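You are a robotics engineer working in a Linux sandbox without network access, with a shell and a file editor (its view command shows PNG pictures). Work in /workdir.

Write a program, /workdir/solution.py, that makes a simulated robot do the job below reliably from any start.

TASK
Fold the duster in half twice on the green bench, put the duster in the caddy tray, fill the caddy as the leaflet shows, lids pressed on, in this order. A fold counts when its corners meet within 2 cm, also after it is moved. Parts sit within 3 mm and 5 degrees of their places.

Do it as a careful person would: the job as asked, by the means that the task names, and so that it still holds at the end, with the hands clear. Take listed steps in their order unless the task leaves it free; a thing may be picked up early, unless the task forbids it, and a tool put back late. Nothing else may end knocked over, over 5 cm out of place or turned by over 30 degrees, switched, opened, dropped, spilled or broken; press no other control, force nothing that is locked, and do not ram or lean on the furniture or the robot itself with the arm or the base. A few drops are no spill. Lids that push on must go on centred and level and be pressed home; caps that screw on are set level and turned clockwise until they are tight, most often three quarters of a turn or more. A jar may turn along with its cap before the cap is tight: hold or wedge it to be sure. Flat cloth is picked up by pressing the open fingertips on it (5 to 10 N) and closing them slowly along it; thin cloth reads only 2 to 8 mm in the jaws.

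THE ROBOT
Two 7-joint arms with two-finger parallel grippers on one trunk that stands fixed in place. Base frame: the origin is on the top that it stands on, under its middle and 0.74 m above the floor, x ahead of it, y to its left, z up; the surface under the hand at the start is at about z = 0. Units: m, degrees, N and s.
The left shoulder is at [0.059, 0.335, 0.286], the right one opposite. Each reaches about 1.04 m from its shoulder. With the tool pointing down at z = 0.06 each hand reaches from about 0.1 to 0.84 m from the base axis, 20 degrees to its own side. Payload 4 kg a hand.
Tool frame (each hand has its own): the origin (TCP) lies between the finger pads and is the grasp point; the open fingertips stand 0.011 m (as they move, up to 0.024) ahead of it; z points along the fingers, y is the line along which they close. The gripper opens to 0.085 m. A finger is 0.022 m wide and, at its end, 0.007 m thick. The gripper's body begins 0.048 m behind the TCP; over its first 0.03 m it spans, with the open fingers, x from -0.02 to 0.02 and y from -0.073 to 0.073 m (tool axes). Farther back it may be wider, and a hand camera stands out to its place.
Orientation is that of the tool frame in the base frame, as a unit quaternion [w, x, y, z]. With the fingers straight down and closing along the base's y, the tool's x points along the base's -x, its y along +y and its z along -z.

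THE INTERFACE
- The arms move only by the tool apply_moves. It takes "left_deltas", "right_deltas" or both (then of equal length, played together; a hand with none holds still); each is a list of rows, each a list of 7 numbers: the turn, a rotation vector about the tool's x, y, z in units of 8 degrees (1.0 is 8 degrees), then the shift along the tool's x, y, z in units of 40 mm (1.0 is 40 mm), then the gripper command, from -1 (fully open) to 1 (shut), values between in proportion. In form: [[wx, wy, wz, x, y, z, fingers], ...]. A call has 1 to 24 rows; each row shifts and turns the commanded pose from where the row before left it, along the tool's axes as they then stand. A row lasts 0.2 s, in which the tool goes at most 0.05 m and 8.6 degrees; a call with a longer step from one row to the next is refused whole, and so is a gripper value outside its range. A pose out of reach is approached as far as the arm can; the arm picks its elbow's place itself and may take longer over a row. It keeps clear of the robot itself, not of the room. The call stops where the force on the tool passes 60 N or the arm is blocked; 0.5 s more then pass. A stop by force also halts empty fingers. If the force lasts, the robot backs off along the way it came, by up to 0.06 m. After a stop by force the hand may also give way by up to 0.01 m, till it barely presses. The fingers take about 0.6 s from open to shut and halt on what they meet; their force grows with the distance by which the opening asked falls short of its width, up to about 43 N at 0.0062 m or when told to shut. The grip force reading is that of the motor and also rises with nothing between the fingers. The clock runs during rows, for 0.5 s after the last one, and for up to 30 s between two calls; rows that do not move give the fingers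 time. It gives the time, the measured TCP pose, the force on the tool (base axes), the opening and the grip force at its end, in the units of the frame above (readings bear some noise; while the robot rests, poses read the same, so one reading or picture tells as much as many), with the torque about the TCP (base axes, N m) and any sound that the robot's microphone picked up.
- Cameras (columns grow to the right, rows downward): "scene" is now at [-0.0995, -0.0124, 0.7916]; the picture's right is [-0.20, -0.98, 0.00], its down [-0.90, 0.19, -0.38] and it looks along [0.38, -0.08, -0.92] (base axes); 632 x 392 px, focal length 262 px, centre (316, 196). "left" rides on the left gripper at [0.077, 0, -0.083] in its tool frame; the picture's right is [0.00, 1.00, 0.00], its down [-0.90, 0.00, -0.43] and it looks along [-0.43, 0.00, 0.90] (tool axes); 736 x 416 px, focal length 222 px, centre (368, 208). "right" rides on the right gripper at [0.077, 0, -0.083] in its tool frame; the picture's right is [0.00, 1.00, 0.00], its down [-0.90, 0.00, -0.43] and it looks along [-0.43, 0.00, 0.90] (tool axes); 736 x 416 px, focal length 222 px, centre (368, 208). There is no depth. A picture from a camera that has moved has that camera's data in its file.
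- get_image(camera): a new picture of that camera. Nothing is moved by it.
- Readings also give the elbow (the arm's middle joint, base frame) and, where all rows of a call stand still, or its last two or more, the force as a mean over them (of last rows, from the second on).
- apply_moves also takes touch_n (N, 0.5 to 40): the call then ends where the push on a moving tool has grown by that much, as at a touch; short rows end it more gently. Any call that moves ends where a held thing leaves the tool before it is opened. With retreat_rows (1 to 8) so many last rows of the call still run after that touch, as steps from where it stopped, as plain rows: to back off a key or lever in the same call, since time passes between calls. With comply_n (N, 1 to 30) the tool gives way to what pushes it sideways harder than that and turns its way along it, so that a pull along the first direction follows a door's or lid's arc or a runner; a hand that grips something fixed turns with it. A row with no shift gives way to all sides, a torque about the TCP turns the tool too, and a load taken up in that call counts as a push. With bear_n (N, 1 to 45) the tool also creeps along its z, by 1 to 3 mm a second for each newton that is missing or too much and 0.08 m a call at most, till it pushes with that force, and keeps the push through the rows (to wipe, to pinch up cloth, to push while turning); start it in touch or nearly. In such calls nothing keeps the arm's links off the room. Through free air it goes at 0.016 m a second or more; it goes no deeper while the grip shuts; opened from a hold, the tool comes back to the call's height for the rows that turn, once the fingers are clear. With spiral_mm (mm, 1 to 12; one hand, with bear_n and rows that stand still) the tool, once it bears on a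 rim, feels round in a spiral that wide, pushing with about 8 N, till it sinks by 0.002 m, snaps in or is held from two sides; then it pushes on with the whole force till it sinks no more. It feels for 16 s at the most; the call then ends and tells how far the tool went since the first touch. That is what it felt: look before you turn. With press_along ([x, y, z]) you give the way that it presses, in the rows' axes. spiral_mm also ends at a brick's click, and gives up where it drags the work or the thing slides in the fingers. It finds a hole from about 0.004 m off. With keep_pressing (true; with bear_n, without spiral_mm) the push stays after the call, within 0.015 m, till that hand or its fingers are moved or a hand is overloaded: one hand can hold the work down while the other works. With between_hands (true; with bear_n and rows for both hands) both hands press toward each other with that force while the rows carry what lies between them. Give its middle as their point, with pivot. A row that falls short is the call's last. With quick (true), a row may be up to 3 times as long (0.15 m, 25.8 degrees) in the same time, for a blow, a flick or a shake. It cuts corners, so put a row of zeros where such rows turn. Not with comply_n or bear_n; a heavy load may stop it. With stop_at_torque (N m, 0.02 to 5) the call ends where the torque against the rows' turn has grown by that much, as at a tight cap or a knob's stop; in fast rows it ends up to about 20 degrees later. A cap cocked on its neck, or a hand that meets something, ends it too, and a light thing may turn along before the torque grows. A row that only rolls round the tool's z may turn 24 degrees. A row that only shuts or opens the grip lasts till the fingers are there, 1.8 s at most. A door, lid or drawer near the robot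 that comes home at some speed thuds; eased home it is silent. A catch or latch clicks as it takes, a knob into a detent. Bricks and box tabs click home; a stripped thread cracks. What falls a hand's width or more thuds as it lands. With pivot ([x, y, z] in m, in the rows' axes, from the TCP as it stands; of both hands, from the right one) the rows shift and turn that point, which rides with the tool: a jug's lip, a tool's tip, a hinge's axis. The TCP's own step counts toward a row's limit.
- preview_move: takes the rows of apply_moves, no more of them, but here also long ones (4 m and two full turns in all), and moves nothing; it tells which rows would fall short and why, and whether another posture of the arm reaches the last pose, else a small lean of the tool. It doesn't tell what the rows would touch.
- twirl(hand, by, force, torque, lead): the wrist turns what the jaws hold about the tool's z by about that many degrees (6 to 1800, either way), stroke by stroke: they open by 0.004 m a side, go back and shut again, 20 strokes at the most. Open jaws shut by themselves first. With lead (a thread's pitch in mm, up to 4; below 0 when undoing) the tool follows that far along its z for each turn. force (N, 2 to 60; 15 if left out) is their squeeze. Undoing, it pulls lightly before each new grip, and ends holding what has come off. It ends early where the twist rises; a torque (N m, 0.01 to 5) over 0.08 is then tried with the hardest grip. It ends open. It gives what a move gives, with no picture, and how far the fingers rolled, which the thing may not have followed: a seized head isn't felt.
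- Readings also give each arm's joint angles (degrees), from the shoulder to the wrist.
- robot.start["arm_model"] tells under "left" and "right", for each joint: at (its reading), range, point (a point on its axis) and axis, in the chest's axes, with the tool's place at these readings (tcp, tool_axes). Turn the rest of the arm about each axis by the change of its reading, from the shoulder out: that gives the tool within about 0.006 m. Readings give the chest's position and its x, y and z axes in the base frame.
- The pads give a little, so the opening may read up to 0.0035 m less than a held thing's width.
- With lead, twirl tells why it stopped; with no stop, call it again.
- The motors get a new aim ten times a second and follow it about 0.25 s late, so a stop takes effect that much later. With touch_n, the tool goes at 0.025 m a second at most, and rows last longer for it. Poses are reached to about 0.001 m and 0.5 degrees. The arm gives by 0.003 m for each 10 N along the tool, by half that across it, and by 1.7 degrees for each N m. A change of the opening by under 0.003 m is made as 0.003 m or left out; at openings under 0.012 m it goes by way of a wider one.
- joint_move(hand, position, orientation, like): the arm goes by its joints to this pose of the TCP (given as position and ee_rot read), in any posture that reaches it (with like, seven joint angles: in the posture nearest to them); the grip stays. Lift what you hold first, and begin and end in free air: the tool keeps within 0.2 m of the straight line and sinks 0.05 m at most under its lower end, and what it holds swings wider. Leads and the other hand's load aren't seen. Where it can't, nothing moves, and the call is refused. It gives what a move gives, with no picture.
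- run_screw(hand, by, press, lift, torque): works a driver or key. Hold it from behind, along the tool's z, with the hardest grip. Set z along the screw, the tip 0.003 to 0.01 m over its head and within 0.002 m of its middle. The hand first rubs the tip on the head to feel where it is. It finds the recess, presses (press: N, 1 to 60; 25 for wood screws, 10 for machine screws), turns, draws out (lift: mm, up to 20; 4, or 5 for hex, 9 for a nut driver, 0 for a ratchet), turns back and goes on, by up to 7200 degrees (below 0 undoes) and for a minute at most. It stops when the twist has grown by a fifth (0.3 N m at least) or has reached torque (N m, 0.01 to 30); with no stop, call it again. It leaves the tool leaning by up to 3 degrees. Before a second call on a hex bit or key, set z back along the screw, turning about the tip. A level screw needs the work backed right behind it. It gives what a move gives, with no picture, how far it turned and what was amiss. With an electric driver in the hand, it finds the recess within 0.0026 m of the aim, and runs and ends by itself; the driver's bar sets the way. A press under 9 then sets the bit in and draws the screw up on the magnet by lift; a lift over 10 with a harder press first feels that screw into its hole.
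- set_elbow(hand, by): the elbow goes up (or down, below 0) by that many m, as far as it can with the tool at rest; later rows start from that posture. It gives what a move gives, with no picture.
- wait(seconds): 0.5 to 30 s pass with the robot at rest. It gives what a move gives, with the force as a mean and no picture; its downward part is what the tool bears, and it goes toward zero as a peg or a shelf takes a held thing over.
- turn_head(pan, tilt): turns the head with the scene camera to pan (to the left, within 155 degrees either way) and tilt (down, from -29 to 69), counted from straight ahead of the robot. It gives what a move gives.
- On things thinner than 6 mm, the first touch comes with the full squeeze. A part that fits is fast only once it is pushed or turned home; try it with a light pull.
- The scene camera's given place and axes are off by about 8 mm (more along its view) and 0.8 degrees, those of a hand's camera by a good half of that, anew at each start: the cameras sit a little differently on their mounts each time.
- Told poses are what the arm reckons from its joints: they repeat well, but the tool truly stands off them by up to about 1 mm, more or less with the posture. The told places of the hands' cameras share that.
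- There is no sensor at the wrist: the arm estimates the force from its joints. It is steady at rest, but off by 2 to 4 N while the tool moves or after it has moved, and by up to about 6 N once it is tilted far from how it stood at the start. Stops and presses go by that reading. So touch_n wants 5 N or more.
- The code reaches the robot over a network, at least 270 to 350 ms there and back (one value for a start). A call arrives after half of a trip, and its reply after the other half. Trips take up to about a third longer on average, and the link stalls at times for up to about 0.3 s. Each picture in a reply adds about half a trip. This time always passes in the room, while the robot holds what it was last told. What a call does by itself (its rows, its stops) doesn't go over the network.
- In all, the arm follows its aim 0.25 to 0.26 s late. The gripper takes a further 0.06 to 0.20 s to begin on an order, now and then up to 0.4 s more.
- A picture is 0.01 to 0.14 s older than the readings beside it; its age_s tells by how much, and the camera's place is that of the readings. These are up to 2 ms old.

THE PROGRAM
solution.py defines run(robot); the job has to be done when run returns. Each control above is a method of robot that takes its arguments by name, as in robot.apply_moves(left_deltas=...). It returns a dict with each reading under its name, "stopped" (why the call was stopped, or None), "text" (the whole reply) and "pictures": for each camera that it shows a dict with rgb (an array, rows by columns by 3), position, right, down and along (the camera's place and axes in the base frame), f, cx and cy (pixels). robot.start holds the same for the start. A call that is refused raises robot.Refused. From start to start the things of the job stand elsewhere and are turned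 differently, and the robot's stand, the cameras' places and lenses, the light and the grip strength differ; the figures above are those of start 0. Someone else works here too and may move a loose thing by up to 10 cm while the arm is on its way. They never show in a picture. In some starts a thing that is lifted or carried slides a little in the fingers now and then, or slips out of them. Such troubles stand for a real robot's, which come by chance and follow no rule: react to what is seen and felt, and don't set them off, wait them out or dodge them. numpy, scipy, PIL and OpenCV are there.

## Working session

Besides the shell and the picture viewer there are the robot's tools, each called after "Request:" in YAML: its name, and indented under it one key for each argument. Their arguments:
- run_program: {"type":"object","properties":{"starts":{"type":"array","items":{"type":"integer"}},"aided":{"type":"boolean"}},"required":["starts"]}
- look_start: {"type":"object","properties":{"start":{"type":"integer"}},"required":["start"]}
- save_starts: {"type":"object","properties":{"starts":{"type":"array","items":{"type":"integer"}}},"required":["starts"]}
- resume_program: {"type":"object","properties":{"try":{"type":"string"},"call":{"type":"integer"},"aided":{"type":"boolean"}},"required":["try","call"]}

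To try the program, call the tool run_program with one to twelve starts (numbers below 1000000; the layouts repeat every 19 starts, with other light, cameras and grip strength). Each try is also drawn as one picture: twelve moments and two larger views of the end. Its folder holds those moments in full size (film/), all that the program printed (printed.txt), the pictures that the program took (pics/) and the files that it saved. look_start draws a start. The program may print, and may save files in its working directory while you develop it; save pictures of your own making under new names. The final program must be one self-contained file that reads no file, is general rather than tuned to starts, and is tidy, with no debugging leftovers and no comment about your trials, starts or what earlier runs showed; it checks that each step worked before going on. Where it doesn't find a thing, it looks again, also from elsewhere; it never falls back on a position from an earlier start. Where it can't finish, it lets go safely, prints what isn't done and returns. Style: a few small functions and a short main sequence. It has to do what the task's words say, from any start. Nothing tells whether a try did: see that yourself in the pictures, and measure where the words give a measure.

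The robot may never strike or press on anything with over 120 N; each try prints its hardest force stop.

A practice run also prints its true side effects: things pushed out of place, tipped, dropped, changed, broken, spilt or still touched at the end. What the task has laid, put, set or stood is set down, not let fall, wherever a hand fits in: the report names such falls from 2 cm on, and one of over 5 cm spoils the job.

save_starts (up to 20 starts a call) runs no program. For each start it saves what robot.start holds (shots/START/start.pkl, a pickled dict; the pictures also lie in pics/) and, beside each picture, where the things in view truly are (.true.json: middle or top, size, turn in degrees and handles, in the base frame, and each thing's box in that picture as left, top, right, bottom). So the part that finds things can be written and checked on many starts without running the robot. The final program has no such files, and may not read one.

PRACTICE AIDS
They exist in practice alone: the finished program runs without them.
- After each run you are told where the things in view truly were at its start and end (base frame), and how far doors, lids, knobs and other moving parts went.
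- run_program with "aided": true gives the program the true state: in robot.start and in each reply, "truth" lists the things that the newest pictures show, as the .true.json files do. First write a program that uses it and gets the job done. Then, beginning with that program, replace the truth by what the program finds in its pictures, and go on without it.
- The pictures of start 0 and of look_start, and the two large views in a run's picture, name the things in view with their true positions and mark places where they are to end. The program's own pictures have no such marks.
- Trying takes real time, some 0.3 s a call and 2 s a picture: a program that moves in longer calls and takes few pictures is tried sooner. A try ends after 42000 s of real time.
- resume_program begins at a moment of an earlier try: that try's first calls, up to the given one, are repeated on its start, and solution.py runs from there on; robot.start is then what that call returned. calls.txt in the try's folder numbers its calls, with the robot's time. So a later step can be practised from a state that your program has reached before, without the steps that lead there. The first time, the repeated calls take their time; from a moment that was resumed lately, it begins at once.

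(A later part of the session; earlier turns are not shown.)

Request:
run_program:
  starts: [335,354,373,341,360,379,324,339,326,345]
  aided: true

```text
start 335: the program ran to its end; ended at 586 s after 332 calls; force stops 0; side effects: none; picture: runs/040_start335/film.png
truly, at the start (base frame, m): duster middle [0.398, 0.289, 0.018], its own corners [[0.33, 0.22, 0.01], [0.308, 0.315, 0.005], [0.453, 0.268, 0.025], [0.455, 0.212, 0.001]], 21% lying open; green bench top [0.375, -0.185, 0.0], turned 90.0 degrees; caddy tray top [0.415, -0.128, 0.018], turned 90.0 degrees; small oil bottle middle [0.221, -0.546, 0.015], turned 180.0 degrees; small cleaner bottle middle [0.499, -0.549, 0.015], turned -180.0 degrees; small cream bottle middle [0.346, -0.538, 0.015], turned 178.0 degrees; polish tin middle [0.25, -0.06, 0.026], turned -90.0 degrees; polish tin middle [0.25, -0.145, 0.026], turned -90.0 degrees; shine brush middle [0.237, -0.427, 0.028], turned -90.0 degrees; polish knob middle [0.409, -0.53, 0.014], turned 6.0 degrees; polish lid middle [0.218, -0.314, 0.017], turned 170.0 degrees; polish lid middle [0.219, -0.219, 0.017], turned 100.0 degrees; care caddy middle [0.415, -0.207, 0.026], turned -90.0 degrees; caddy board middle [0.365, -0.255, 0.006], turned -90.0 degrees; caddy leaflet middle [0.649, -0.196, 0.133], turned -88.0 degrees
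truly, at the end (base frame, m): duster middle [0.412, 0.174, 0.006], its own corners [[0.562, 0.313, 0.001], [0.486, 0.179, 0.018], [0.266, 0.014, 0.001], [0.387, 0.264, 0.011]], 66% lying open; green bench top [0.375, -0.185, 0.0], turned 90.0 degrees; caddy tray top [0.415, -0.128, 0.018], turned 90.0 degrees; small oil bottle middle [0.221, -0.546, 0.015], turned 180.0 degrees; small cleaner bottle middle [0.499, -0.549, 0.015], turned -180.0 degrees; small cream bottle middle [0.346, -0.538, 0.015], turned 178.0 degrees; polish tin middle [0.25, -0.06, 0.026], turned -90.0 degrees; polish tin middle [0.25, -0.145, 0.026], turned -90.0 degrees; shine brush middle [0.237, -0.427, 0.028], turned -90.0 degrees; polish knob middle [0.409, -0.53, 0.014], turned 6.0 degrees; polish lid middle [0.218, -0.314, 0.017], turned 170.0 degrees; polish lid middle [0.219, -0.219, 0.017], turned 100.0 degrees; care caddy middle [0.415, -0.207, 0.026], turned -90.0 degrees; caddy board middle [0.365, -0.255, 0.006], turned -90.0 degrees; caddy leaflet middle [0.65, -0.195, 0.133], turned -89.0 degrees
duster: the fingers closed on nothing; trying again
duster: the fingers closed on nothing; trying again

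start 354: the program ran to its end; ended at 655 s after 341 calls; force stops 0; side effects: none; picture: runs/040_start354/film.png
truly, at the start (base frame, m): duster middle [0.398, 0.289, 0.018], its own corners [[0.33, 0.22, 0.01], [0.308, 0.315, 0.005], [0.453, 0.268, 0.025], [0.455, 0.212, 0.001]], 21% lying open; green bench top [0.375, -0.185, 0.0], turned 90.0 degrees; caddy tray top [0.415, -0.128, 0.018], turned 90.0 degrees; small oil bottle middle [0.221, -0.546, 0.015], turned 180.0 degrees; small cleaner bottle middle [0.499, -0.549, 0.015], turned -180.0 degrees; small cream bottle middle [0.346, -0.538, 0.015], turned 178.0 degrees; polish tin middle [0.25, -0.06, 0.026], turned -90.0 degrees; polish tin middle [0.25, -0.145, 0.026], turned -90.0 degrees; shine brush middle [0.237, -0.427, 0.028], turned -90.0 degrees; polish knob middle [0.409, -0.53, 0.014], turned 6.0 degrees; polish lid middle [0.218, -0.314, 0.017], turned 170.0 degrees; polish lid middle [0.219, -0.219, 0.017], turned 100.0 degrees; care caddy middle [0.415, -0.207, 0.026], turned -90.0 degrees; caddy board middle [0.365, -0.255, 0.006], turned -90.0 degrees; caddy leaflet middle [0.649, -0.196, 0.133], turned -88.0 degrees
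truly, at the end (base frame, m): duster middle [0.644, 0.299, 0.011], its own corners [[0.799, 0.394, 0.013], [0.616, 0.302, 0.001], [0.487, 0.183, 0.001], [0.656, 0.336, 0.001]], 32% lying open; green bench top [0.375, -0.185, 0.0], turned 90.0 degrees; caddy tray top [0.415, -0.128, 0.018], turned 90.0 degrees; small oil bottle middle [0.221, -0.546, 0.015], turned 180.0 degrees; small cleaner bottle middle [0.499, -0.549, 0.015], turned -180.0 degrees; small cream bottle middle [0.346, -0.538, 0.015], turned 178.0 degrees; polish tin middle [0.25, -0.06, 0.026], turned -90.0 degrees; polish tin middle [0.25, -0.145, 0.026], turned -90.0 degrees; shine brush middle [0.237, -0.427, 0.028], turned -90.0 degrees; polish knob middle [0.409, -0.53, 0.014], turned 6.0 degrees; polish lid middle [0.218, -0.314, 0.017], turned 170.0 degrees; polish lid middle [0.219, -0.219, 0.017], turned 100.0 degrees; care caddy middle [0.415, -0.207, 0.026], turned -90.0 degrees; caddy board middle [0.365, -0.255, 0.006], turned -90.0 degrees; caddy leaflet middle [0.649, -0.196, 0.133], turned -88.0 degrees; leather coin purse middle [0.405, 0.496, 0.008], turned -4.0 degrees
duster: stopped in row 24 (left hand): the held thing left the tool; the commanded pose is now the measured one; trying again
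duster: stopped in row 24 (left hand): the held thing left the tool; the commanded pose is now the measured one; trying again
duster: the fingers closed on nothing; trying again

start 373: the program ran to its end; ended at 646 s after 351 calls; force stops 0; side effects: none; picture: runs/040_start373/film.png
truly, at the start (base frame, m): duster middle [0.398, 0.289, 0.018], its own corners [[0.33, 0.22, 0.01], [0.308, 0.315, 0.005], [0.453, 0.268, 0.025], [0.455, 0.212, 0.001]], 21% lying open; green bench top [0.375, -0.185, 0.0], turned 90.0 degrees; caddy tray top [0.415, -0.128, 0.018], turned 90.0 degrees; small oil bottle middle [0.221, -0.546, 0.015], turned 180.0 degrees; small cleaner bottle middle [0.499, -0.549, 0.015], turned -180.0 degrees; small cream bottle middle [0.346, -0.538, 0.015], turned 178.0 degrees; polish tin middle [0.25, -0.06, 0.026], turned -90.0 degrees; polish tin middle [0.25, -0.145, 0.026], turned -90.0 degrees; shine brush middle [0.237, -0.427, 0.028], turned -90.0 degrees; polish knob middle [0.409, -0.53, 0.014], turned 6.0 degrees; polish lid middle [0.218, -0.314, 0.017], turned 170.0 degrees; polish lid middle [0.219, -0.219, 0.017], turned 100.0 degrees; caddy leaflet middle [0.649, -0.196, 0.133], turned -88.0 degrees; caddy board middle [0.365, -0.255, 0.006], turned -90.0 degrees; care caddy middle [0.415, -0.207, 0.026], turned -90.0 degrees
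truly, at the end (base frame, m): duster middle [0.479, 0.235, 0.002], its own corners [[0.662, 0.132, 0.001], [0.419, 0.105, 0.001], [0.296, 0.338, 0.001], [0.571, 0.413, 0.001]], 96% lying open; green bench top [0.375, -0.185, 0.0], turned 90.0 degrees; caddy tray top [0.415, -0.128, 0.018], turned 90.0 degrees; small oil bottle middle [0.221, -0.546, 0.015], turned 180.0 degrees; small cleaner bottle middle [0.499, -0.549, 0.015], turned -180.0 degrees; small cream bottle middle [0.346, -0.538, 0.015], turned 178.0 degrees; polish tin middle [0.25, -0.06, 0.026], turned -90.0 degrees; polish tin middle [0.25, -0.145, 0.026], turned -90.0 degrees; shine brush middle [0.237, -0.427, 0.028], turned -90.0 degrees; polish knob middle [0.409, -0.53, 0.014], turned 6.0 degrees; polish lid middle [0.218, -0.314, 0.017], turned 170.0 degrees; polish lid middle [0.219, -0.219, 0.017], turned 100.0 degrees; care caddy middle [0.415, -0.207, 0.026], turned -90.0 degrees; caddy board middle [0.365, -0.255, 0.006], turned -90.0 degrees; caddy leaflet middle [0.649, -0.196, 0.133], turned -88.0 degrees; leather coin purse middle [0.405, 0.496, 0.008], turned -4.0 degrees
truly, parts that move: brown mailer right outer wall turns from 90 (shut) to 0 (open) degrees: -0 at the start, -0 to -0 on the way, -0 at the end; brown mailer right back ear turns from 90 (shut) to 0 (open) degrees: 0 at the start, 0 to 0 on the way, 0 at the end; brown mailer right lid wing turns from 90 (shut) to 0 (open) degrees: 0 at the start, 0 to 0 on the way, 0 at the end; brown mailer right inner wall turns from 90 (shut) to 0 (open) degrees: 0 at the start, 0 to 0 on the way, 0 at the end

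start 341: the program ran to its end; ended at 779 s after 376 calls; force stops 0; side effects: none; picture: runs/040_start341/film.png
truly, at the start (base frame, m): duster middle [0.341, 0.354, 0.02], its own corners [[0.29, 0.325, 0.001], [0.259, 0.388, 0.008], [0.353, 0.327, 0.05], [0.395, 0.26, 0.001]], 20% lying open; green bench top [0.375, -0.135, 0.0], turned 90.0 degrees; caddy tray top [0.415, -0.078, 0.018], turned 90.0 degrees; small oil bottle middle [0.391, -0.481, 0.015], turned 0.0 degrees; small cleaner bottle middle [0.509, -0.429, 0.053], turned -2.0 degrees; small cream bottle middle [0.413, -0.37, 0.053], turned 23.0 degrees; polish tin middle [0.219, -0.016, 0.026], turned 172.0 degrees; polish tin middle [0.211, -0.095, 0.026], turned 57.0 degrees; shine brush middle [0.2, -0.347, 0.027], turned -177.0 degrees; polish knob middle [0.297, -0.395, 0.035], turned -90.0 degrees; polish lid middle [0.25, -0.267, 0.017], turned 90.0 degrees; polish lid middle [0.207, -0.188, 0.017], turned 166.0 degrees; caddy leaflet middle [0.671, -0.203, 0.133], turned -87.0 degrees; care caddy middle [0.415, -0.157, 0.026], turned -90.0 degrees; caddy board middle [0.365, -0.205, 0.006], turned -90.0 degrees
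truly, at the end (base frame, m): duster middle [0.268, 0.26, 0.02], its own corners [[0.277, 0.212, 0.026], [0.306, 0.221, 0.005], [0.264, 0.268, 0.001], [0.246, 0.312, 0.002]], 20% lying open; green bench top [0.375, -0.135, 0.0], turned 90.0 degrees; caddy tray top [0.415, -0.078, 0.018], turned 90.0 degrees; small oil bottle middle [0.391, -0.481, 0.015], turned 0.0 degrees; small cleaner bottle middle [0.509, -0.429, 0.053], turned -2.0 degrees; small cream bottle middle [0.413, -0.37, 0.053], turned 23.0 degrees; polish tin middle [0.219, -0.016, 0.026], turned 172.0 degrees; polish tin middle [0.211, -0.095, 0.026], turned 57.0 degrees; shine brush middle [0.2, -0.347, 0.027], turned -177.0 degrees; polish knob middle [0.297, -0.395, 0.035], turned -90.0 degrees; polish lid middle [0.25, -0.267, 0.017], turned 90.0 degrees; polish lid middle [0.207, -0.188, 0.017], turned 166.0 degrees; care caddy middle [0.415, -0.157, 0.026], turned -90.0 degrees; caddy board middle [0.365, -0.205, 0.006], turned -90.0 degrees; caddy leaflet middle [0.671, -0.203, 0.133], turned -87.0 degrees
truly, parts that move: brown mailer right outer wall turns from 90 (shut) to 0 (open) degrees: -0 at the start, -0 to -0 on the way, -0 at the end; brown mailer right front ear turns from 90 (shut) to 0 (open) degrees: -0 at the start, -0 to -0 on the way, -0 at the end; brown mailer right inner wall turns from 90 (shut) to 0 (open) degrees: 0 at the start, 0 to 0 on the way, 0 at the end; brown mailer right wall top turns from 90 (shut) to 0 (open) degrees: 0 at the start, 0 to 0 on the way, 0 at the end; brown mailer right lid wing turns from 90 (shut) to 0 (open) degrees: 0 at the start, 0 to 0 on the way, 0 at the end
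duster: the duster is not in the fingers; trying again
duster: the fingers closed on nothing; trying again
duster: the duster is not in the fingers; trying again
duster: stopped in row 3 (left hand): the held thing left the tool; the commanded pose is now the measured one; trying again

start 360: the program ran to its end; ended at 663 s after 336 calls; force stops 0; side effects: none; picture: runs/040_start360/film.png
truly, at the start (base frame, m): duster middle [0.341, 0.354, 0.02], its own corners [[0.29, 0.325, 0.001], [0.259, 0.388, 0.008], [0.353, 0.327, 0.05], [0.395, 0.26, 0.001]], 20% lying open; green bench top [0.375, -0.135, 0.0], turned 90.0 degrees; caddy tray top [0.415, -0.078, 0.018], turned 90.0 degrees; small oil bottle middle [0.391, -0.481, 0.015], turned 0.0 degrees; small cleaner bottle middle [0.509, -0.429, 0.053], turned -2.0 degrees; small cream bottle middle [0.413, -0.37, 0.053], turned 23.0 degrees; polish tin middle [0.219, -0.016, 0.026], turned 172.0 degrees; polish tin middle [0.211, -0.095, 0.026], turned 57.0 degrees; shine brush middle [0.2, -0.347, 0.027], turned -177.0 degrees; polish knob middle [0.297, -0.395, 0.035], turned -90.0 degrees; polish lid middle [0.25, -0.267, 0.017], turned 90.0 degrees; polish lid middle [0.207, -0.188, 0.017], turned 166.0 degrees; care caddy middle [0.415, -0.157, 0.026], turned -90.0 degrees; caddy board middle [0.365, -0.205, 0.006], turned -90.0 degrees; caddy leaflet middle [0.671, -0.203, 0.133], turned -87.0 degrees
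truly, at the end (base frame, m): duster middle [0.468, 0.196, 0.004], its own corners [[0.267, 0.229, 0.001], [0.491, 0.298, 0.007], [0.673, 0.138, 0.004], [0.391, 0.1, 0.004]], 81% lying open; green bench top [0.375, -0.135, 0.0], turned 90.0 degrees; caddy tray top [0.415, -0.078, 0.018], turned 90.0 degrees; small oil bottle middle [0.391, -0.481, 0.015], turned 0.0 degrees; small cleaner bottle middle [0.509, -0.429, 0.053], turned -2.0 degrees; small cream bottle middle [0.413, -0.37, 0.053], turned 23.0 degrees; polish tin middle [0.219, -0.016, 0.026], turned 172.0 degrees; polish tin middle [0.211, -0.095, 0.026], turned 57.0 degrees; shine brush middle [0.2, -0.347, 0.027], turned -177.0 degrees; polish knob middle [0.297, -0.395, 0.035], turned -90.0 degrees; polish lid middle [0.25, -0.267, 0.017], turned 90.0 degrees; polish lid middle [0.207, -0.188, 0.017], turned 166.0 degrees; care caddy middle [0.415, -0.157, 0.026], turned -90.0 degrees; caddy board middle [0.365, -0.205, 0.006], turned -90.0 degrees; caddy leaflet middle [0.671, -0.203, 0.133], turned -87.0 degrees
truly, parts that move: brown mailer right inner wall turns from 90 (shut) to 0 (open) degrees: 0 at the start, 0 to 0 on the way, 0 at the end
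duster: the fingers closed on nothing; trying again
duster: the fingers closed on nothing; trying again

start 379: the program ran to its end; ended at 653 s after 346 calls; force stops 0; side effects: none; picture: runs/040_start379/film.png
truly, at the start (base frame, m): duster middle [0.341, 0.354, 0.02], its own corners [[0.29, 0.325, 0.001], [0.259, 0.388, 0.008], [0.353, 0.327, 0.05], [0.395, 0.26, 0.001]], 20% lying open; green bench top [0.375, -0.135, 0.0], turned 90.0 degrees; caddy tray top [0.415, -0.078, 0.018], turned 90.0 degrees; small oil bottle middle [0.391, -0.481, 0.015], turned 0.0 degrees; small cleaner bottle middle [0.509, -0.429, 0.053], turned -2.0 degrees; small cream bottle middle [0.413, -0.37, 0.053], turned 23.0 degrees; polish tin middle [0.219, -0.016, 0.026], turned 172.0 degrees; polish tin middle [0.211, -0.095, 0.026], turned 57.0 degrees; shine brush middle [0.2, -0.347, 0.027], turned -177.0 degrees; polish knob middle [0.297, -0.395, 0.035], turned -90.0 degrees; polish lid middle [0.25, -0.267, 0.017], turned 90.0 degrees; polish lid middle [0.207, -0.188, 0.017], turned 166.0 degrees; caddy leaflet middle [0.671, -0.203, 0.133], turned -87.0 degrees; care caddy middle [0.415, -0.157, 0.026], turned -90.0 degrees; caddy board middle [0.365, -0.205, 0.006], turned -90.0 degrees
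truly, at the end (base frame, m): duster middle [0.462, 0.267, 0.01], its own corners [[0.415, 0.267, 0.009], [0.305, 0.265, 0.001], [0.398, 0.137, 0.001], [0.646, 0.255, 0.003]], 55% lying open; green bench top [0.375, -0.135, 0.0], turned 90.0 degrees; caddy tray top [0.415, -0.078, 0.018], turned 90.0 degrees; small oil bottle middle [0.391, -0.481, 0.015], turned 0.0 degrees; small cleaner bottle middle [0.509, -0.429, 0.053], turned -2.0 degrees; small cream bottle middle [0.413, -0.37, 0.053], turned 23.0 degrees; polish tin middle [0.219, -0.016, 0.026], turned 172.0 degrees; polish tin middle [0.211, -0.095, 0.026], turned 57.0 degrees; shine brush middle [0.2, -0.347, 0.027], turned -177.0 degrees; polish knob middle [0.297, -0.395, 0.035], turned -90.0 degrees; polish lid middle [0.25, -0.267, 0.017], turned 90.0 degrees; polish lid middle [0.207, -0.188, 0.017], turned 166.0 degrees; care caddy middle [0.415, -0.157, 0.026], turned -90.0 degrees; caddy board middle [0.365, -0.205, 0.006], turned -90.0 degrees; caddy leaflet middle [0.671, -0.203, 0.133], turned -87.0 degrees; leather coin purse middle [0.405, 0.546, 0.008], turned -4.0 degrees

start 324: the program ran to its end; ended at 806 s after 386 calls; force stops 0; side effects: none; picture: runs/040_start324/film.png
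truly, at the start (base frame, m): duster middle [0.391, 0.361, 0.022], its own corners [[0.322, 0.299, 0.005], [0.308, 0.387, 0.001], [0.439, 0.337, 0.025], [0.438, 0.268, 0.001]], 20% lying open; green bench top [0.325, -0.135, 0.0], turned 90.0 degrees; caddy tray top [0.365, -0.078, 0.018], turned 90.0 degrees; small oil bottle middle [0.414, -0.489, 0.015], turned 2.0 degrees; small cleaner bottle middle [0.264, -0.383, 0.053], turned -104.0 degrees; small cream bottle middle [0.31, -0.395, 0.053], turned -90.0 degrees; polish tin middle [0.184, 0.043, 0.021], turned -31.0 degrees; polish tin middle [0.175, -0.051, 0.026], turned -46.0 degrees; shine brush middle [0.185, -0.407, 0.028], turned -102.0 degrees; polish knob middle [0.26, -0.432, 0.035], turned 76.0 degrees; polish lid middle [0.192, -0.315, 0.017], turned -172.0 degrees; polish lid middle [0.178, -0.169, 0.017], turned -65.0 degrees; care caddy middle [0.365, -0.157, 0.026], turned -90.0 degrees; caddy board middle [0.315, -0.205, 0.006], turned -90.0 degrees; caddy leaflet middle [0.593, -0.259, 0.133], turned -90.0 degrees
truly, at the end (base frame, m): duster middle [0.51, 0.284, 0.009], its own corners [[0.54, 0.314, 0.001], [0.665, 0.408, 0.002], [0.566, 0.272, 0.001], [0.341, 0.185, 0.01]], 59% lying open; green bench top [0.325, -0.135, 0.0], turned 90.0 degrees; caddy tray top [0.365, -0.078, 0.018], turned 90.0 degrees; small oil bottle middle [0.414, -0.489, 0.015], turned 2.0 degrees; small cleaner bottle middle [0.264, -0.383, 0.053], turned -104.0 degrees; small cream bottle middle [0.31, -0.395, 0.053], turned -90.0 degrees; polish tin middle [0.184, 0.043, 0.021], turned -31.0 degrees; polish tin middle [0.175, -0.051, 0.026], turned -46.0 degrees; shine brush middle [0.185, -0.407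, 0.028], turned -102.0 degrees; polish knob middle [0.26, -0.432, 0.035], turned 76.0 degrees; polish lid middle [0.192, -0.315, 0.017], turned -172.0 degrees; polish lid middle [0.178, -0.169, 0.017], turned -65.0 degrees; care caddy middle [0.365, -0.157, 0.026], turned -90.0 degrees; caddy board middle [0.315, -0.205, 0.006], turned -90.0 degrees; caddy leaflet middle [0.593, -0.259, 0.133], turned -90.0 degrees; leather coin purse middle [0.355, 0.546, 0.008], turned -4.0 degrees
truly, parts that move: brown mailer right inner wall turns from 90 (shut) to 0 (open) degrees: 0 at the start, 0 to 0 on the way, 0 at the end; brown mailer right wall top turns from 90 (shut) to 0 (open) degrees: 0 at the start, 0 to 0 on the way, 0 at the end; brown mailer right outer wall turns from 90 (shut) to 0 (open) degrees: -0 at the start, -0 to -0 on the way, -0 at the end; brown mailer right front ear turns from 90 (shut) to 0 (open) degrees: -0 at the start, -0 to -0 on the way, -0 at the end
duster: the fingers closed on nothing; trying again

start 339: the program ran to its end; ended at 734 s after 362 calls; force stops 0; side effects: none; picture: runs/040_start339/film.png
truly, at the start (base frame, m): duster middle [0.372, 0.397, 0.021], its own corners [[0.32, 0.367, 0.001], [0.292, 0.436, 0.003], [0.402, 0.368, 0.029], [0.413, 0.305, 0.001]], 20% lying open; green bench top [0.375, -0.085, 0.0], turned 90.0 degrees; caddy tray top [0.415, -0.028, 0.018], turned 90.0 degrees; small oil bottle middle [0.309, -0.325, 0.053], turned 101.0 degrees; small cleaner bottle middle [0.486, -0.442, 0.015], turned -179.0 degrees; small cream bottle middle [0.36, -0.345, 0.053], turned -90.0 degrees; polish tin middle [0.196, 0.053, 0.023], turned 125.0 degrees; polish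 tin middle [0.25, -0.045, 0.026], turned -90.0 degrees; shine brush middle [0.206, -0.399, 0.025], turned 26.0 degrees; polish knob middle [0.363, -0.438, 0.014], turned -10.0 degrees; polish lid middle [0.25, -0.217, 0.017], turned 90.0 degrees; polish lid middle [0.226, -0.139, 0.017], turned -116.0 degrees; care caddy middle [0.415, -0.107, 0.026], turned -90.0 degrees; caddy board middle [0.365, -0.155, 0.006], turned -90.0 degrees; caddy leaflet middle [0.663, -0.095, 0.133], turned -87.0 degrees; leather coin purse middle [0.405, 0.596, 0.008], turned -4.0 degrees
truly, at the end (base frame, m): duster middle [0.472, 0.218, 0.006], its own corners [[0.373, 0.081, 0.009], [0.666, 0.136, 0.001], [0.416, 0.164, 0.002], [0.331, 0.365, 0.001]], 66% lying open; green bench top [0.375, -0.085, 0.0], turned 90.0 degrees; caddy tray top [0.415, -0.028, 0.018], turned 90.0 degrees; small oil bottle middle [0.309, -0.325, 0.053], turned 101.0 degrees; small cleaner bottle middle [0.486, -0.442, 0.015], turned -179.0 degrees; small cream bottle middle [0.36, -0.345, 0.053], turned -90.0 degrees; polish tin middle [0.196, 0.053, 0.023], turned 125.0 degrees; polish tin middle [0.25, -0.045, 0.026], turned -90.0 degrees; shine brush middle [0.206, -0.399, 0.025], turned 26.0 degrees; polish knob middle [0.363, -0.438, 0.014], turned -10.0 degrees; polish lid middle [0.25, -0.217, 0.017], turned 90.0 degrees; polish lid middle [0.226, -0.139, 0.017], turned -116.0 degrees; care caddy middle [0.415, -0.107, 0.026], turned -90.0 degrees; caddy board middle [0.365, -0.155, 0.006], turned -90.0 degrees; caddy leaflet middle [0.663, -0.095, 0.133], turned -87.0 degrees
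truly, parts that move: brown mailer right lid wing turns from 90 (shut) to 0 (open) degrees: 0 at the start, 0 to 0 on the way, 0 at the end; brown mailer right inner wall turns from 90 (shut) to 0 (open) degrees: 0 at the start, 0 to 0 on the way, 0 at the end; brown mailer right back ear turns from 90 (shut) to 0 (open) degrees: 0 at the start, 0 to 0 on the way, 0 at the end; brown mailer right wall top turns from 90 (shut) to 0 (open) degrees: 0 at the start, 0 to 0 on the way, 0 at the end
duster: the fingers closed on nothing; trying again
duster: stopped in row 24 (left hand): the held thing left the tool; the commanded pose is now the measured one; trying again

start 326: the program ran to its end; ended at 709 s after 372 calls; force stops 0; side effects: none; picture: runs/040_start326/film.png
truly, at the start (base frame, m): duster middle [0.337, 0.361, 0.019], its own corners [[0.265, 0.293, 0.001], [0.25, 0.381, 0.011], [0.421, 0.375, 0.001], [0.403, 0.288, 0.001]], 23% lying open; green bench top [0.325, -0.135, 0.0], turned 90.0 degrees; caddy tray top [0.365, -0.078, 0.018], turned 90.0 degrees; small oil bottle middle [0.47, -0.489, 0.015], turned 2.0 degrees; small cleaner bottle middle [0.212, -0.481, 0.015], turned 0.0 degrees; small cream bottle middle [0.443, -0.368, 0.053], turned 72.0 degrees; polish tin middle [0.2, -0.01, 0.026], turned -90.0 degrees; polish tin middle [0.171, -0.096, 0.026], turned 12.0 degrees; shine brush middle [0.178, -0.351, 0.028], turned -77.0 degrees; polish knob middle [0.381, -0.396, 0.035], turned -117.0 degrees; polish lid middle [0.2, -0.267, 0.017], turned 90.0 degrees; polish lid middle [0.166, -0.17, 0.017], turned 173.0 degrees; caddy leaflet middle [0.616, -0.127, 0.133], turned -89.0 degrees; care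 caddy middle [0.365, -0.157, 0.026], turned -90.0 degrees; caddy board middle [0.315, -0.205, 0.006], turned -90.0 degrees
truly, at the end (base frame, m): duster middle [0.398, 0.182, 0.005], its own corners [[0.239, 0.058, 0.001], [0.322, 0.218, 0.009], [0.541, 0.337, 0.004], [0.505, 0.059, 0.032]], 83% lying open; green bench top [0.325, -0.135, 0.0], turned 90.0 degrees; caddy tray top [0.365, -0.078, 0.018], turned 90.0 degrees; small oil bottle middle [0.47, -0.489, 0.015], turned 2.0 degrees; small cleaner bottle middle [0.212, -0.481, 0.015], turned 0.0 degrees; small cream bottle middle [0.443, -0.368, 0.053], turned 72.0 degrees; polish tin middle [0.2, -0.01, 0.026], turned -90.0 degrees; polish tin middle [0.171, -0.096, 0.026], turned 12.0 degrees; shine brush middle [0.178, -0.351, 0.028], turned -77.0 degrees; polish knob middle [0.381, -0.396, 0.035], turned -117.0 degrees; polish lid middle [0.2, -0.267, 0.017], turned 90.0 degrees; polish lid middle [0.166, -0.17, 0.017], turned 173.0 degrees; care caddy middle [0.365, -0.157, 0.026], turned -90.0 degrees; caddy board middle [0.315, -0.205, 0.006], turned -90.0 degrees; caddy leaflet middle [0.616, -0.127, 0.133], turned -89.0 degrees; leather coin purse middle [0.355, 0.546, 0.008], turned -4.0 degrees
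truly, parts that move: brown mailer right front ear turns from 90 (shut) to 0 (open) degrees: -0 at the start, -0 to -0 on the way, -0 at the end; brown mailer right outer wall turns from 90 (shut) to 0 (open) degrees: -0 at the start, -0 to -0 on the way, -0 at the end; brown mailer right lid wing turns from 90 (shut) to 0 (open) degrees: 0 at the start, 0 to 0 on the way, 0 at the end; brown mailer right inner wall turns from 90 (shut) to 0 (open) degrees: 0 at the start, 0 to 0 on the way, 0 at the end; brown mailer back wall turns from 90 (shut) to 0 (open) degrees: -0 at the start, -0 to -0 on the way, -0 at the end; brown mailer right wall top turns from 90 (shut) to 0 (open) degrees: 0 at the start, 0 to 0 on the way, 0 at the end
duster: the fingers closed on nothing; trying again
duster: the fingers closed on nothing; trying again

start 345: the program ran to its end; ended at 772 s after 371 calls; force stops 0; side effects: none; picture: runs/040_start345/film.png
truly, at the start (base frame, m): duster middle [0.337, 0.361, 0.019], its own corners [[0.265, 0.293, 0.001], [0.25, 0.381, 0.011], [0.421, 0.374, 0.001], [0.403, 0.288, 0.001]], 23% lying open; green bench top [0.325, -0.135, 0.0], turned 90.0 degrees; caddy tray top [0.365, -0.078, 0.018], turned 90.0 degrees; small oil bottle middle [0.47, -0.489, 0.015], turned 2.0 degrees; small cleaner bottle middle [0.212, -0.481, 0.015], turned 0.0 degrees; small cream bottle middle [0.443, -0.368, 0.053], turned 72.0 degrees; polish tin middle [0.2, -0.01, 0.026], turned -90.0 degrees; polish tin middle [0.171, -0.096, 0.026], turned 12.0 degrees; shine brush middle [0.178, -0.351, 0.028], turned -77.0 degrees; polish knob middle [0.381, -0.396, 0.035], turned -117.0 degrees; polish lid middle [0.2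, -0.267, 0.017], turned 90.0 degrees; polish lid middle [0.166, -0.17, 0.017], turned 173.0 degrees; care caddy middle [0.365, -0.157, 0.026], turned -90.0 degrees; caddy board middle [0.315, -0.205, 0.006], turned -90.0 degrees; caddy leaflet middle [0.616, -0.127, 0.133], turned -89.0 degrees
truly, at the end (base frame, m): duster middle [0.333, 0.165, 0.01], its own corners [[0.256, 0.199, 0.002], [0.188, 0.238, 0.001], [0.345, 0.082, 0.002], [0.394, 0.101, 0.008]], 49% lying open; green bench top [0.325, -0.135, 0.0], turned 90.0 degrees; caddy tray top [0.365, -0.078, 0.018], turned 90.0 degrees; small oil bottle middle [0.47, -0.489, 0.015], turned 2.0 degrees; small cleaner bottle middle [0.212, -0.481, 0.015], turned 0.0 degrees; small cream bottle middle [0.443, -0.368, 0.053], turned 72.0 degrees; polish tin middle [0.2, -0.01, 0.026], turned -90.0 degrees; polish tin middle [0.171, -0.096, 0.026], turned 12.0 degrees; shine brush middle [0.178, -0.351, 0.028], turned -77.0 degrees; polish knob middle [0.381, -0.396, 0.035], turned -117.0 degrees; polish lid middle [0.2, -0.267, 0.017], turned 90.0 degrees; polish lid middle [0.166, -0.17, 0.017], turned 173.0 degrees; care caddy middle [0.365, -0.157, 0.026], turned -90.0 degrees; caddy board middle [0.315, -0.205, 0.006], turned -90.0 degrees; caddy leaflet middle [0.616, -0.127, 0.133], turned -89.0 degrees
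truly, parts that move: brown mailer right inner wall turns from 90 (shut) to 0 (open) degrees: 0 at the start, 0 to 0 on the way, 0 at the end; brown mailer right lid wing turns from 90 (shut) to 0 (open) degrees: 0 at the start, 0 to 0 on the way, 0 at the end; brown mailer right wall top turns from 90 (shut) to 0 (open) degrees: 0 at the start, 0 to 0 on the way, 0 at the end; brown mailer right back ear turns from 90 (shut) to 0 (open) degrees: 0 at the start, 0 to 0 on the way, 0 at the end
duster: the fingers closed on nothing; trying again
duster: stopped in row 5 (left hand): the held thing left the tool; the commanded pose is now the measured one; trying again
```

```bash
cd /workdir; python3 dev/seq.py 040 | cut -c1-420; cat dev/views.py | head -30
```

```text
324 32:.2 d 47:.48 d 62:.71 d 77:.86hhh d 95:.88hhh B 109:.76 d 123:.88hhh B 137:.75 d 155:.85hhh S-[23,23] 180:.83hhhh d 196:1.0hhhh 225:L2g[5,5] regripl 266:.32 d 281:.33 H200[23] 298:.43 d 313:.54 d 328:.56 H160[21] 346:.57 d 361:.57 !empty 377:.59 d
326 32:.23 d 47:.53 d 62:.8 d 83:.96hhhh 111:L2g[8,6] 145:g80 d 160:.31 !empty 175:.31 d 189:.31 H220[24] 206:.41 d 221:.6 d 236:.79 d 251:.93hh- d 266:.95hhh- B 281:.85hhh- d 297:.92hhh- B 312:.82hh d 327:.94hhh- !empty 348:.93hhh- d 363:.94hh- B
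335 30:.21 d 45:.44 d 60:.51 d 75:.7 d 90:.88h-- d 105:.89h--- B 120:.82hh-- d 135:.78 B 150:.71 d 165:.78 H298[12] 182:.38 d 197:.63 d 212:.65 B 226:.54 !empty 241:.57 d 256:.67 d 271:.74 d 289:.75 B 303:.64 !empty 323:.66 d
339 30:.2 d 44:.41 d 59:.52 d 74:.52 !empty 90:.52 d 105:.53 H141[14] !slip 123:.31 d 138:.3 H200[54] 155:.33 d 170:.48 d 185:.62 d 200:.76 d 215:.84hhh d 230:.93h-hh d 245:.99hhhh 269:L2g[5,7] 302:L4g24 321:g26 H200[68] 338:.6 d 353:.64 d
341 32:.2 d 47:.39 d 62:.46 d 77:.46 H200[32] 95:.43 d 110:.62 d 125:.65 d 140:.68 H155[12] !duster is not in 157:.7 d 172:.76 d 188:.78 !empty 204:.79 d 219:.79 S-[29,32] 244:.91hhhh d 259:.98hhhh 283:L2g[5,4] 316:g51 d 331:g51 H178[17] !duster is not in 349:g51 d 364:g50 H179[29] !slip
345 35:.23 d 50:.54 d 65:.81h-hhh d 83:.96hhhh 115:.5 d 130:.5 H230[24] 148:.34 d 163:.37 d 178:.38 !empty 194:.38 d 209:.4 H145[40] !slip 226:.39 d 242:.4 H156[56] 260:.4 d 275:.4 H184[51] 293:.6 d 314:.62 B 329:.57 H200[64] 347:.4 d 362:.45 d
354 32:.21 d 52:.45 d 67:.51 d 82:.52 H178[11] !slip 99:.22 d 114:.37 d 130:.44 d 145:.73 d 160:.77 d 175:.78 B 190:.65 d 205:.73 B 220:.62 d 235:.74 H143[11] !slip 252:.35 d 267:.37 H200[49] 285:.27 d 300:.32 d 316:.32 !empty 332:.32 d
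360 32:.2 d 47:.41 d 62:.46 d 77:.46 H200[105] 95:.39 d 110:.39 H200[25] 127:.27 d 142:.29 H304[15] 160:.38 d 175:.54 d 190:.68 d 205:.71 !empty 221:.71 d 236:.73 !empty 251:.73 d 265:.77 d 280:.82h-h d 295:.82h-h B 310:.71 H269[9] 327:.75 d
373 32:.21 d 47:.45 d 63:.51 d 79:.79 d 94:.94hh d 109:.96hhh B 124:.87hhh- d 139:.96hhh B 154:.85hhh d 169:.93hhh S+[24,21] 198:.8 d 213:.84hhh d 228:.94hhh d 243:.97hhh d 258:.97hhh B 273:.86hhh d 288:.93hhh B 303:.82hhh d 318:.88hhh S+[24,24] 342:.86hhh d
379 33:.2 d 48:.41 d 63:.46 d 78:.46 H200[36] 96:.46 d 112:.47 H125[32] 130:.6 d 145:.77 d 160:.79 B 175:.68 d 193:.74 B 208:.59 H250[32] 226:.6 d 241:.76 d 259:.79 d 274:.82hhh B 289:.73 d 304:.83hhh B 319:.7 d 334:.77 H248[27]
# calibrated overviews of recorded runs, cached: for key,P,d in views('029','030')
import sys,re,os; sys.path.insert(0,'/workdir/dev')
from t_top import *
def pair(r,n):
    I=[i for i,x in enumerate(r.shots) if x['cam']=='left' and x['call']<=n][-2:]
    d=[t for t in r.shots[I[-1]]['truth'] or [] if t['name']=='duster']
    return [r.pic(i) for i in I],(d[0] if d else None)
def opened(run):
    r=Rec(ns,run); L=open(run+'/log.txt').read(); v=np.array(eval(re.search(r'calibrate left (\[.*?\])',L)[1]))/1000
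    i=[i for i,x in enumerate(r.shots) if x['cam']=='left'][0]; p=r.pic(i)
    r.rig.mount['left']=pose(apply(r.rig.tool('left'),CAMERA)-p.camera[:3,3]),nudge(v[3:])
    return r,L
def centre(P,d): return d['centre'] if d else TopView(P,P[1].camera[:3,3]*[1,1,0]).middle
def views(*runs):
    for run in sorted(sum([glob.glob(f'/workdir/runs/{x}_start*') for x in runs],[])):
        if "calibrate left" not in open(run+"/log.txt").read(): continue
        r,L=opened(run)
        for n in map(int,re.findall(r'VIEW (\d+)',L)):
            P,d=pair(r,n); yield f"{run.split('start')[1]}/{n}",P,d
if __name__=='__main__':   # views.py RUN cols scale S:calls
    out=[]
    for arg in sys.argv[4:]:
        s,cs=arg.split(':'); r,L=opened(f'runs/{sys.argv[1]}_start{s}')
        for n in map(int,cs.split(',')):
            P,d=pair(r,n); V=TopView(P,centre(P,d)); out.append(show(V,P[1:],d and d['own_corners'],text=f'{s}/{n}'))
    k=float(sys.argv[3]); cv2.imwrite('v/a.png',cv2.resize(grid(out,int(sys.argv[2])),None,fx=k,fy=k,interpolation=cv2.INTER_AREA))
```

```bash
cd /workdir && python3 dev/views.py 040 5 0.5 373:94,109,169,198,213,243,318,342 335:90,105,120,165 324:95,155,180 379:77,160,274,304 341:219 2>&1 | tail -3
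```

```text
(no output)
```

View /workdir/v/a.png

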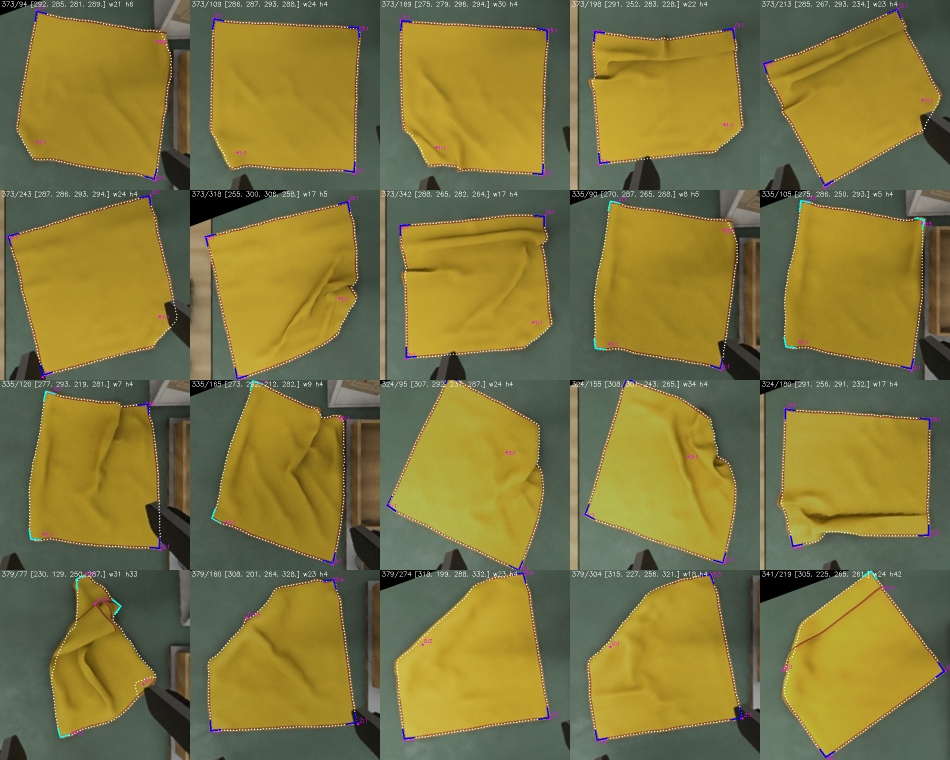

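```bash
cd /workdir && grep -E "VIEW|up |ACT|pinched" runs/040_start373/log.txt | sed -n '10,40p' | cut -c1-200; for s in 326 341 324 339 345; do echo == $s; grep -B1 -A12 -E "VIEW.* L 2 " runs/040_start$s/log.txt | head -16 | cut -c1-200; done
```

```text
[  436] ACT B
[  486] VIEW 154 t 290 L None [423,326] [250,248,304,312] bl [18,30,16,3] w 29 hem 4 open 0.85 off [16,69,13,2] z[1,1,1,1] hhh
[  534] VIEW 169 t 315 L None [511,420] open 0.93 off [4,69,4,3] z[1,1,1,1] hhh
[  619]     pinched 184 [0.0024, 0.0021] [[-274,-15,1],[-221,182,1],[40,233,1],[16,-27,1]]
[  619] ACT S+[24,21]
[  667]     up 0.244 0.244 1 187 [0.0024, 0.0021] [[35,-266,250],[38,-247,64],[-14,32,44],[13,17,256]]
[  745] VIEW 198 t 390 L None [413,459] [292,252,283,228] bl [31,4,3,0] w 22 hem 4 open 0.8 0h3 3h2 2h3
[  791] VIEW 213 t 413 L None [488,431] [286,266,293,234] bl [31,2,5,0] w 23 hem 4 open 0.84 off [60,3,10,3] z[1,1,1,1] hhh
[  829] VIEW 228 t 437 L None [448,471] [290,294,290,266] bl [31,3,3,4] w 25 hem 4 open 0.94 off [63,2,2,5] z[1,1,1,1] hhh
[  870] VIEW 243 t 459 L None [483,452] [286,286,293,293] bl [31,1,0,4] w 24 hem 4 open 0.97 off [62,3,3,2] z[1,1,1,1] hhh
[  903] VIEW 258 t 482 L None [438,480] [290,291,292,285] bl [31,2,0,3] w 24 hem 4 open 0.97 off [62,2,3,1] z[1,1,1,1] hhh
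[  903] ACT B
[  950] VIEW 273 t 505 L None [447,493] [251,301,309,256] bl [29,11,2,17] w 26 hem 5 open 0.86 off [70,7,2,15] z[1,1,1,1] hhh
[  993] VIEW 288 t 528 L None [506,432] [269,291,301,280] bl [36,6,1,8] w 28 hem 4 open 0.93 off [67,4,3,7] z[1,1,1,1] hhh
[  993] ACT B
[ 1036] VIEW 303 t 551 L None [515,443] [233,303,320,261] bl [17,17,1,28] w 19 hem 4 open 0.82 off [75,15,3,25] z[1,1,1,1] hhh
[ 1072] VIEW 318 t 575 L None [442,486] [256,300,306,258] bl [27,10,1,15] w 17 hem 5 open 0.88 off [69,8,2,12] z[1,1,1,1] hhh
[ 1115]     pinched 329 [0.0024, 0.0024] [[93,-260,1],[-86,-239,1],[-233,-26,1],[24,26,1]]
[ 1115] ACT S+[24,24]
[ 1145]     up 0.244 0.244 1 331 [0.0024, 0.0021] [[38,-266,252],[37,-252,63],[-14,31,43],[9,20,252]]
[ 1212] VIEW 342 t 630 L None [423,454] [288,265,282,264] bl [29,2,0,6] w 19 hem 4 open 0.86 off [59,3,7,5] z[1,1,1,1] hhh
== 326
[  379]     laid 100 [0.0024, 0.0024] [[-287,-98,3],[-75,106,3],[-72,113,1],[-282,-96,1]]
[  410] VIEW 111 t 232 L 2 [382,443] [147,300,145,291] bl [1,4,4,1] w 3 hem 11 open 0.52 GAP [8,6] z[3,3,1,1]
[  410]   leans [5, 11]
[  426]   agree 0.99
[  467]   shut 124 [(0.0032, 11)]
[  596]   shut 130 [(0.0044, 5)]
[  599]     pinched 131 [0.0044, 0.0032] [[-110,-71,3],[83,103,2],[95,112,1],[-105,-68,1]]
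[  653]     hung 134 [0.0024, 0.0032] [[-14,29,37],[11,16,31],[20,-32,1],[9,-39,1]]
[  691]     laid 136 [0.0024, 0.0032] [[-130,32,2],[-126,21,1],[-169,-32,1],[-170,-37,1]]
[  744] VIEW 145 t 316 L None [311,313] [175,176,141,165] bl [13,29,3,1] w 25 hem 29 open 0.3 GAP 80 [[39,64,2],[43,53,1],[0,0,1],[-1,-5,1]]
[  744]   drag [251,396] [280,560]
[  749]   agree 0.99
[  774]     slid 153 [0.0] [[-6,17,1],[-6,5,1],[-63,-33,1],[-65,-38,1]]
[  787] VIEW 160 t 339 L None [308,477] [174,173,143,167] bl [15,25,3,1] w 24 hem 29 open 0.31 3-102 1-197 1-144 0h2 2h2
== 341
[ 1133]     laid 275 [0.0029, 0.0023] [[-286,-101,6],[-286,-100,1],[-74,106,1],[-78,106,2]]
[ 1156] VIEW 283 t 576 L 2 [383,439] [146,293,149,296] bl [1,3,3,3] w 2 hem 4 open 0.51 GAP [5,4] z[6,1,1,2]
[ 1156]   leans [4, 10]
[ 1170]   agree 0.99
[ 1250]   shut 295 [(0.0049, 10)]
[ 1314]   shut 301 [(0.0035, 4)]
[ 1317]     pinched 302 [0.0035, 0.0043] [[-103,-60,6],[-104,-58,1],[87,109,1],[83,105,3]]
[ 1368]     hung 305 [0.0035, 0.0043] [[-19,38,57],[14,28,51],[-3,6,17],[11,2,35]]
[ 1404]     laid 307 [0.0035, 0.0043] [[-111,43,5],[-111,43,1],[-142,12,4],[-93,19,1]]
[ 1433] VIEW 316 t 655 L None [345,322] [165,163,143,150] bl [4,26,5,5] w 21 hem 18 open 0.28 GAP 51 [[31,31,5],[31,31,1],[0,0,4],[50,7,1]]
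[ 1433]   drag [262,376] [280,560]
[ 1438]   agree 0.99
[ 1470]     slid 324 [0.0] [[40,23,7],[40,24,1],[-8,19,1],[35,-10,1]]
[ 1483] VIEW 331 t 680 L None [307,481] [167,165,144,147] bl [3,30,6,6] w 23 hem 19 open 0.28 GAP 51 [[46,6,6],[46,6,1],[0,0,4],[42,-28,1]]
== 324
[  814]     laid 214 [0.0023, 0.0021] [[-289,-101,5],[-78,106,3],[-73,107,1],[-286,-99,2]]
[  848] VIEW 225 t 458 L 2 [383,441] [147,296,148,296] bl [1,2,4,3] w 1 hem 5 open 0.51 GAP [5,5] z[5,3,1,2]
[  848]   leans [4, 7]
[  863]   agree 0.99
[  947]   shut 237 [(0.0065, 8)]
[ 1078]   shut 243 [(0.0023, 4)]
[ 1078] ACT regripl
[ 1200]   shut 251 [(0.0109, 4)]
[ 1203]     pinched 252 [0.0109, 0.0031] [[-105,-64,5],[82,105,3],[84,110,1],[-105,-62,3]]
[ 1246]     hung 255 [0.0104, 0.0031] [[-15,18,46],[20,9,29],[23,-41,1],[-13,-32,1]]
[ 1277]     laid 257 [0.0088, 0.0031] [[-106,42,4],[-116,27,1],[-170,-41,1],[-163,-21,1]]
[ 1311] VIEW 266 t 564 L None [315,314] open 0.32 2-112 1-200 0-132 0h4
[ 1311]   drag [392,240] [650,350]
[ 1316]   agree 0.97
== 339
[ 1083]     laid 261 [0.0024, 0.0024] [[-281,-99,1],[-285,-97,3],[-74,110,1],[-70,104,1]]
[ 1107] VIEW 269 t 525 L 2 [384,391] [148,295,147,294] bl [0,2,3,2] w 2 hem 4 open 0.51 GAP [5,7] z[1,3,1,1]
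[ 1107]   leans [3, 9]
[ 1120]   agree 0.99
[ 1155]   shut 281 [(0.0031, 9)]
[ 1215]   shut 287 [(0.0051, 3)]
[ 1218]     pinched 288 [0.0051, 0.0031] [[-106,-74,1],[-102,-62,5],[79,108,2],[81,105,1]]
[ 1264]     hung 291 [0.0048, 0.0031] [[-6,19,29],[-9,28,40],[-1,19,32],[-5,13,26]]
[ 1300]     laid 293 [0.0048, 0.0031] [[-132,28,7],[-119,36,9],[-118,32,1],[-135,20,2]]
[ 1352] VIEW 302 t 603 L 4 [346,321] [152,157,145,152] bl [8,11,3,3] w 1 hem 13 open 0.27 GAP 24 [[-15,-4,6],[-2,5,9],[0,0,1],[-17,-12,2]]
[ 1358]   agree 0.94
[ 1384]   shut 310 [(0.0031, 16)]
[ 1454]     laid 313 [0.0031] [[-141,103,26],[-132,112,29],[-129,126,21],[-142,111,25]]
[ 1482] VIEW 321 t 644 L None [405,74] [162,166,149,167] bl [4,2,5,8] w 19 hem 23 open 0.28 GAP 26 [[-11,-23,26],[-2,-14,29],[0,0,21],[-12,-15,25]]
== 345
```

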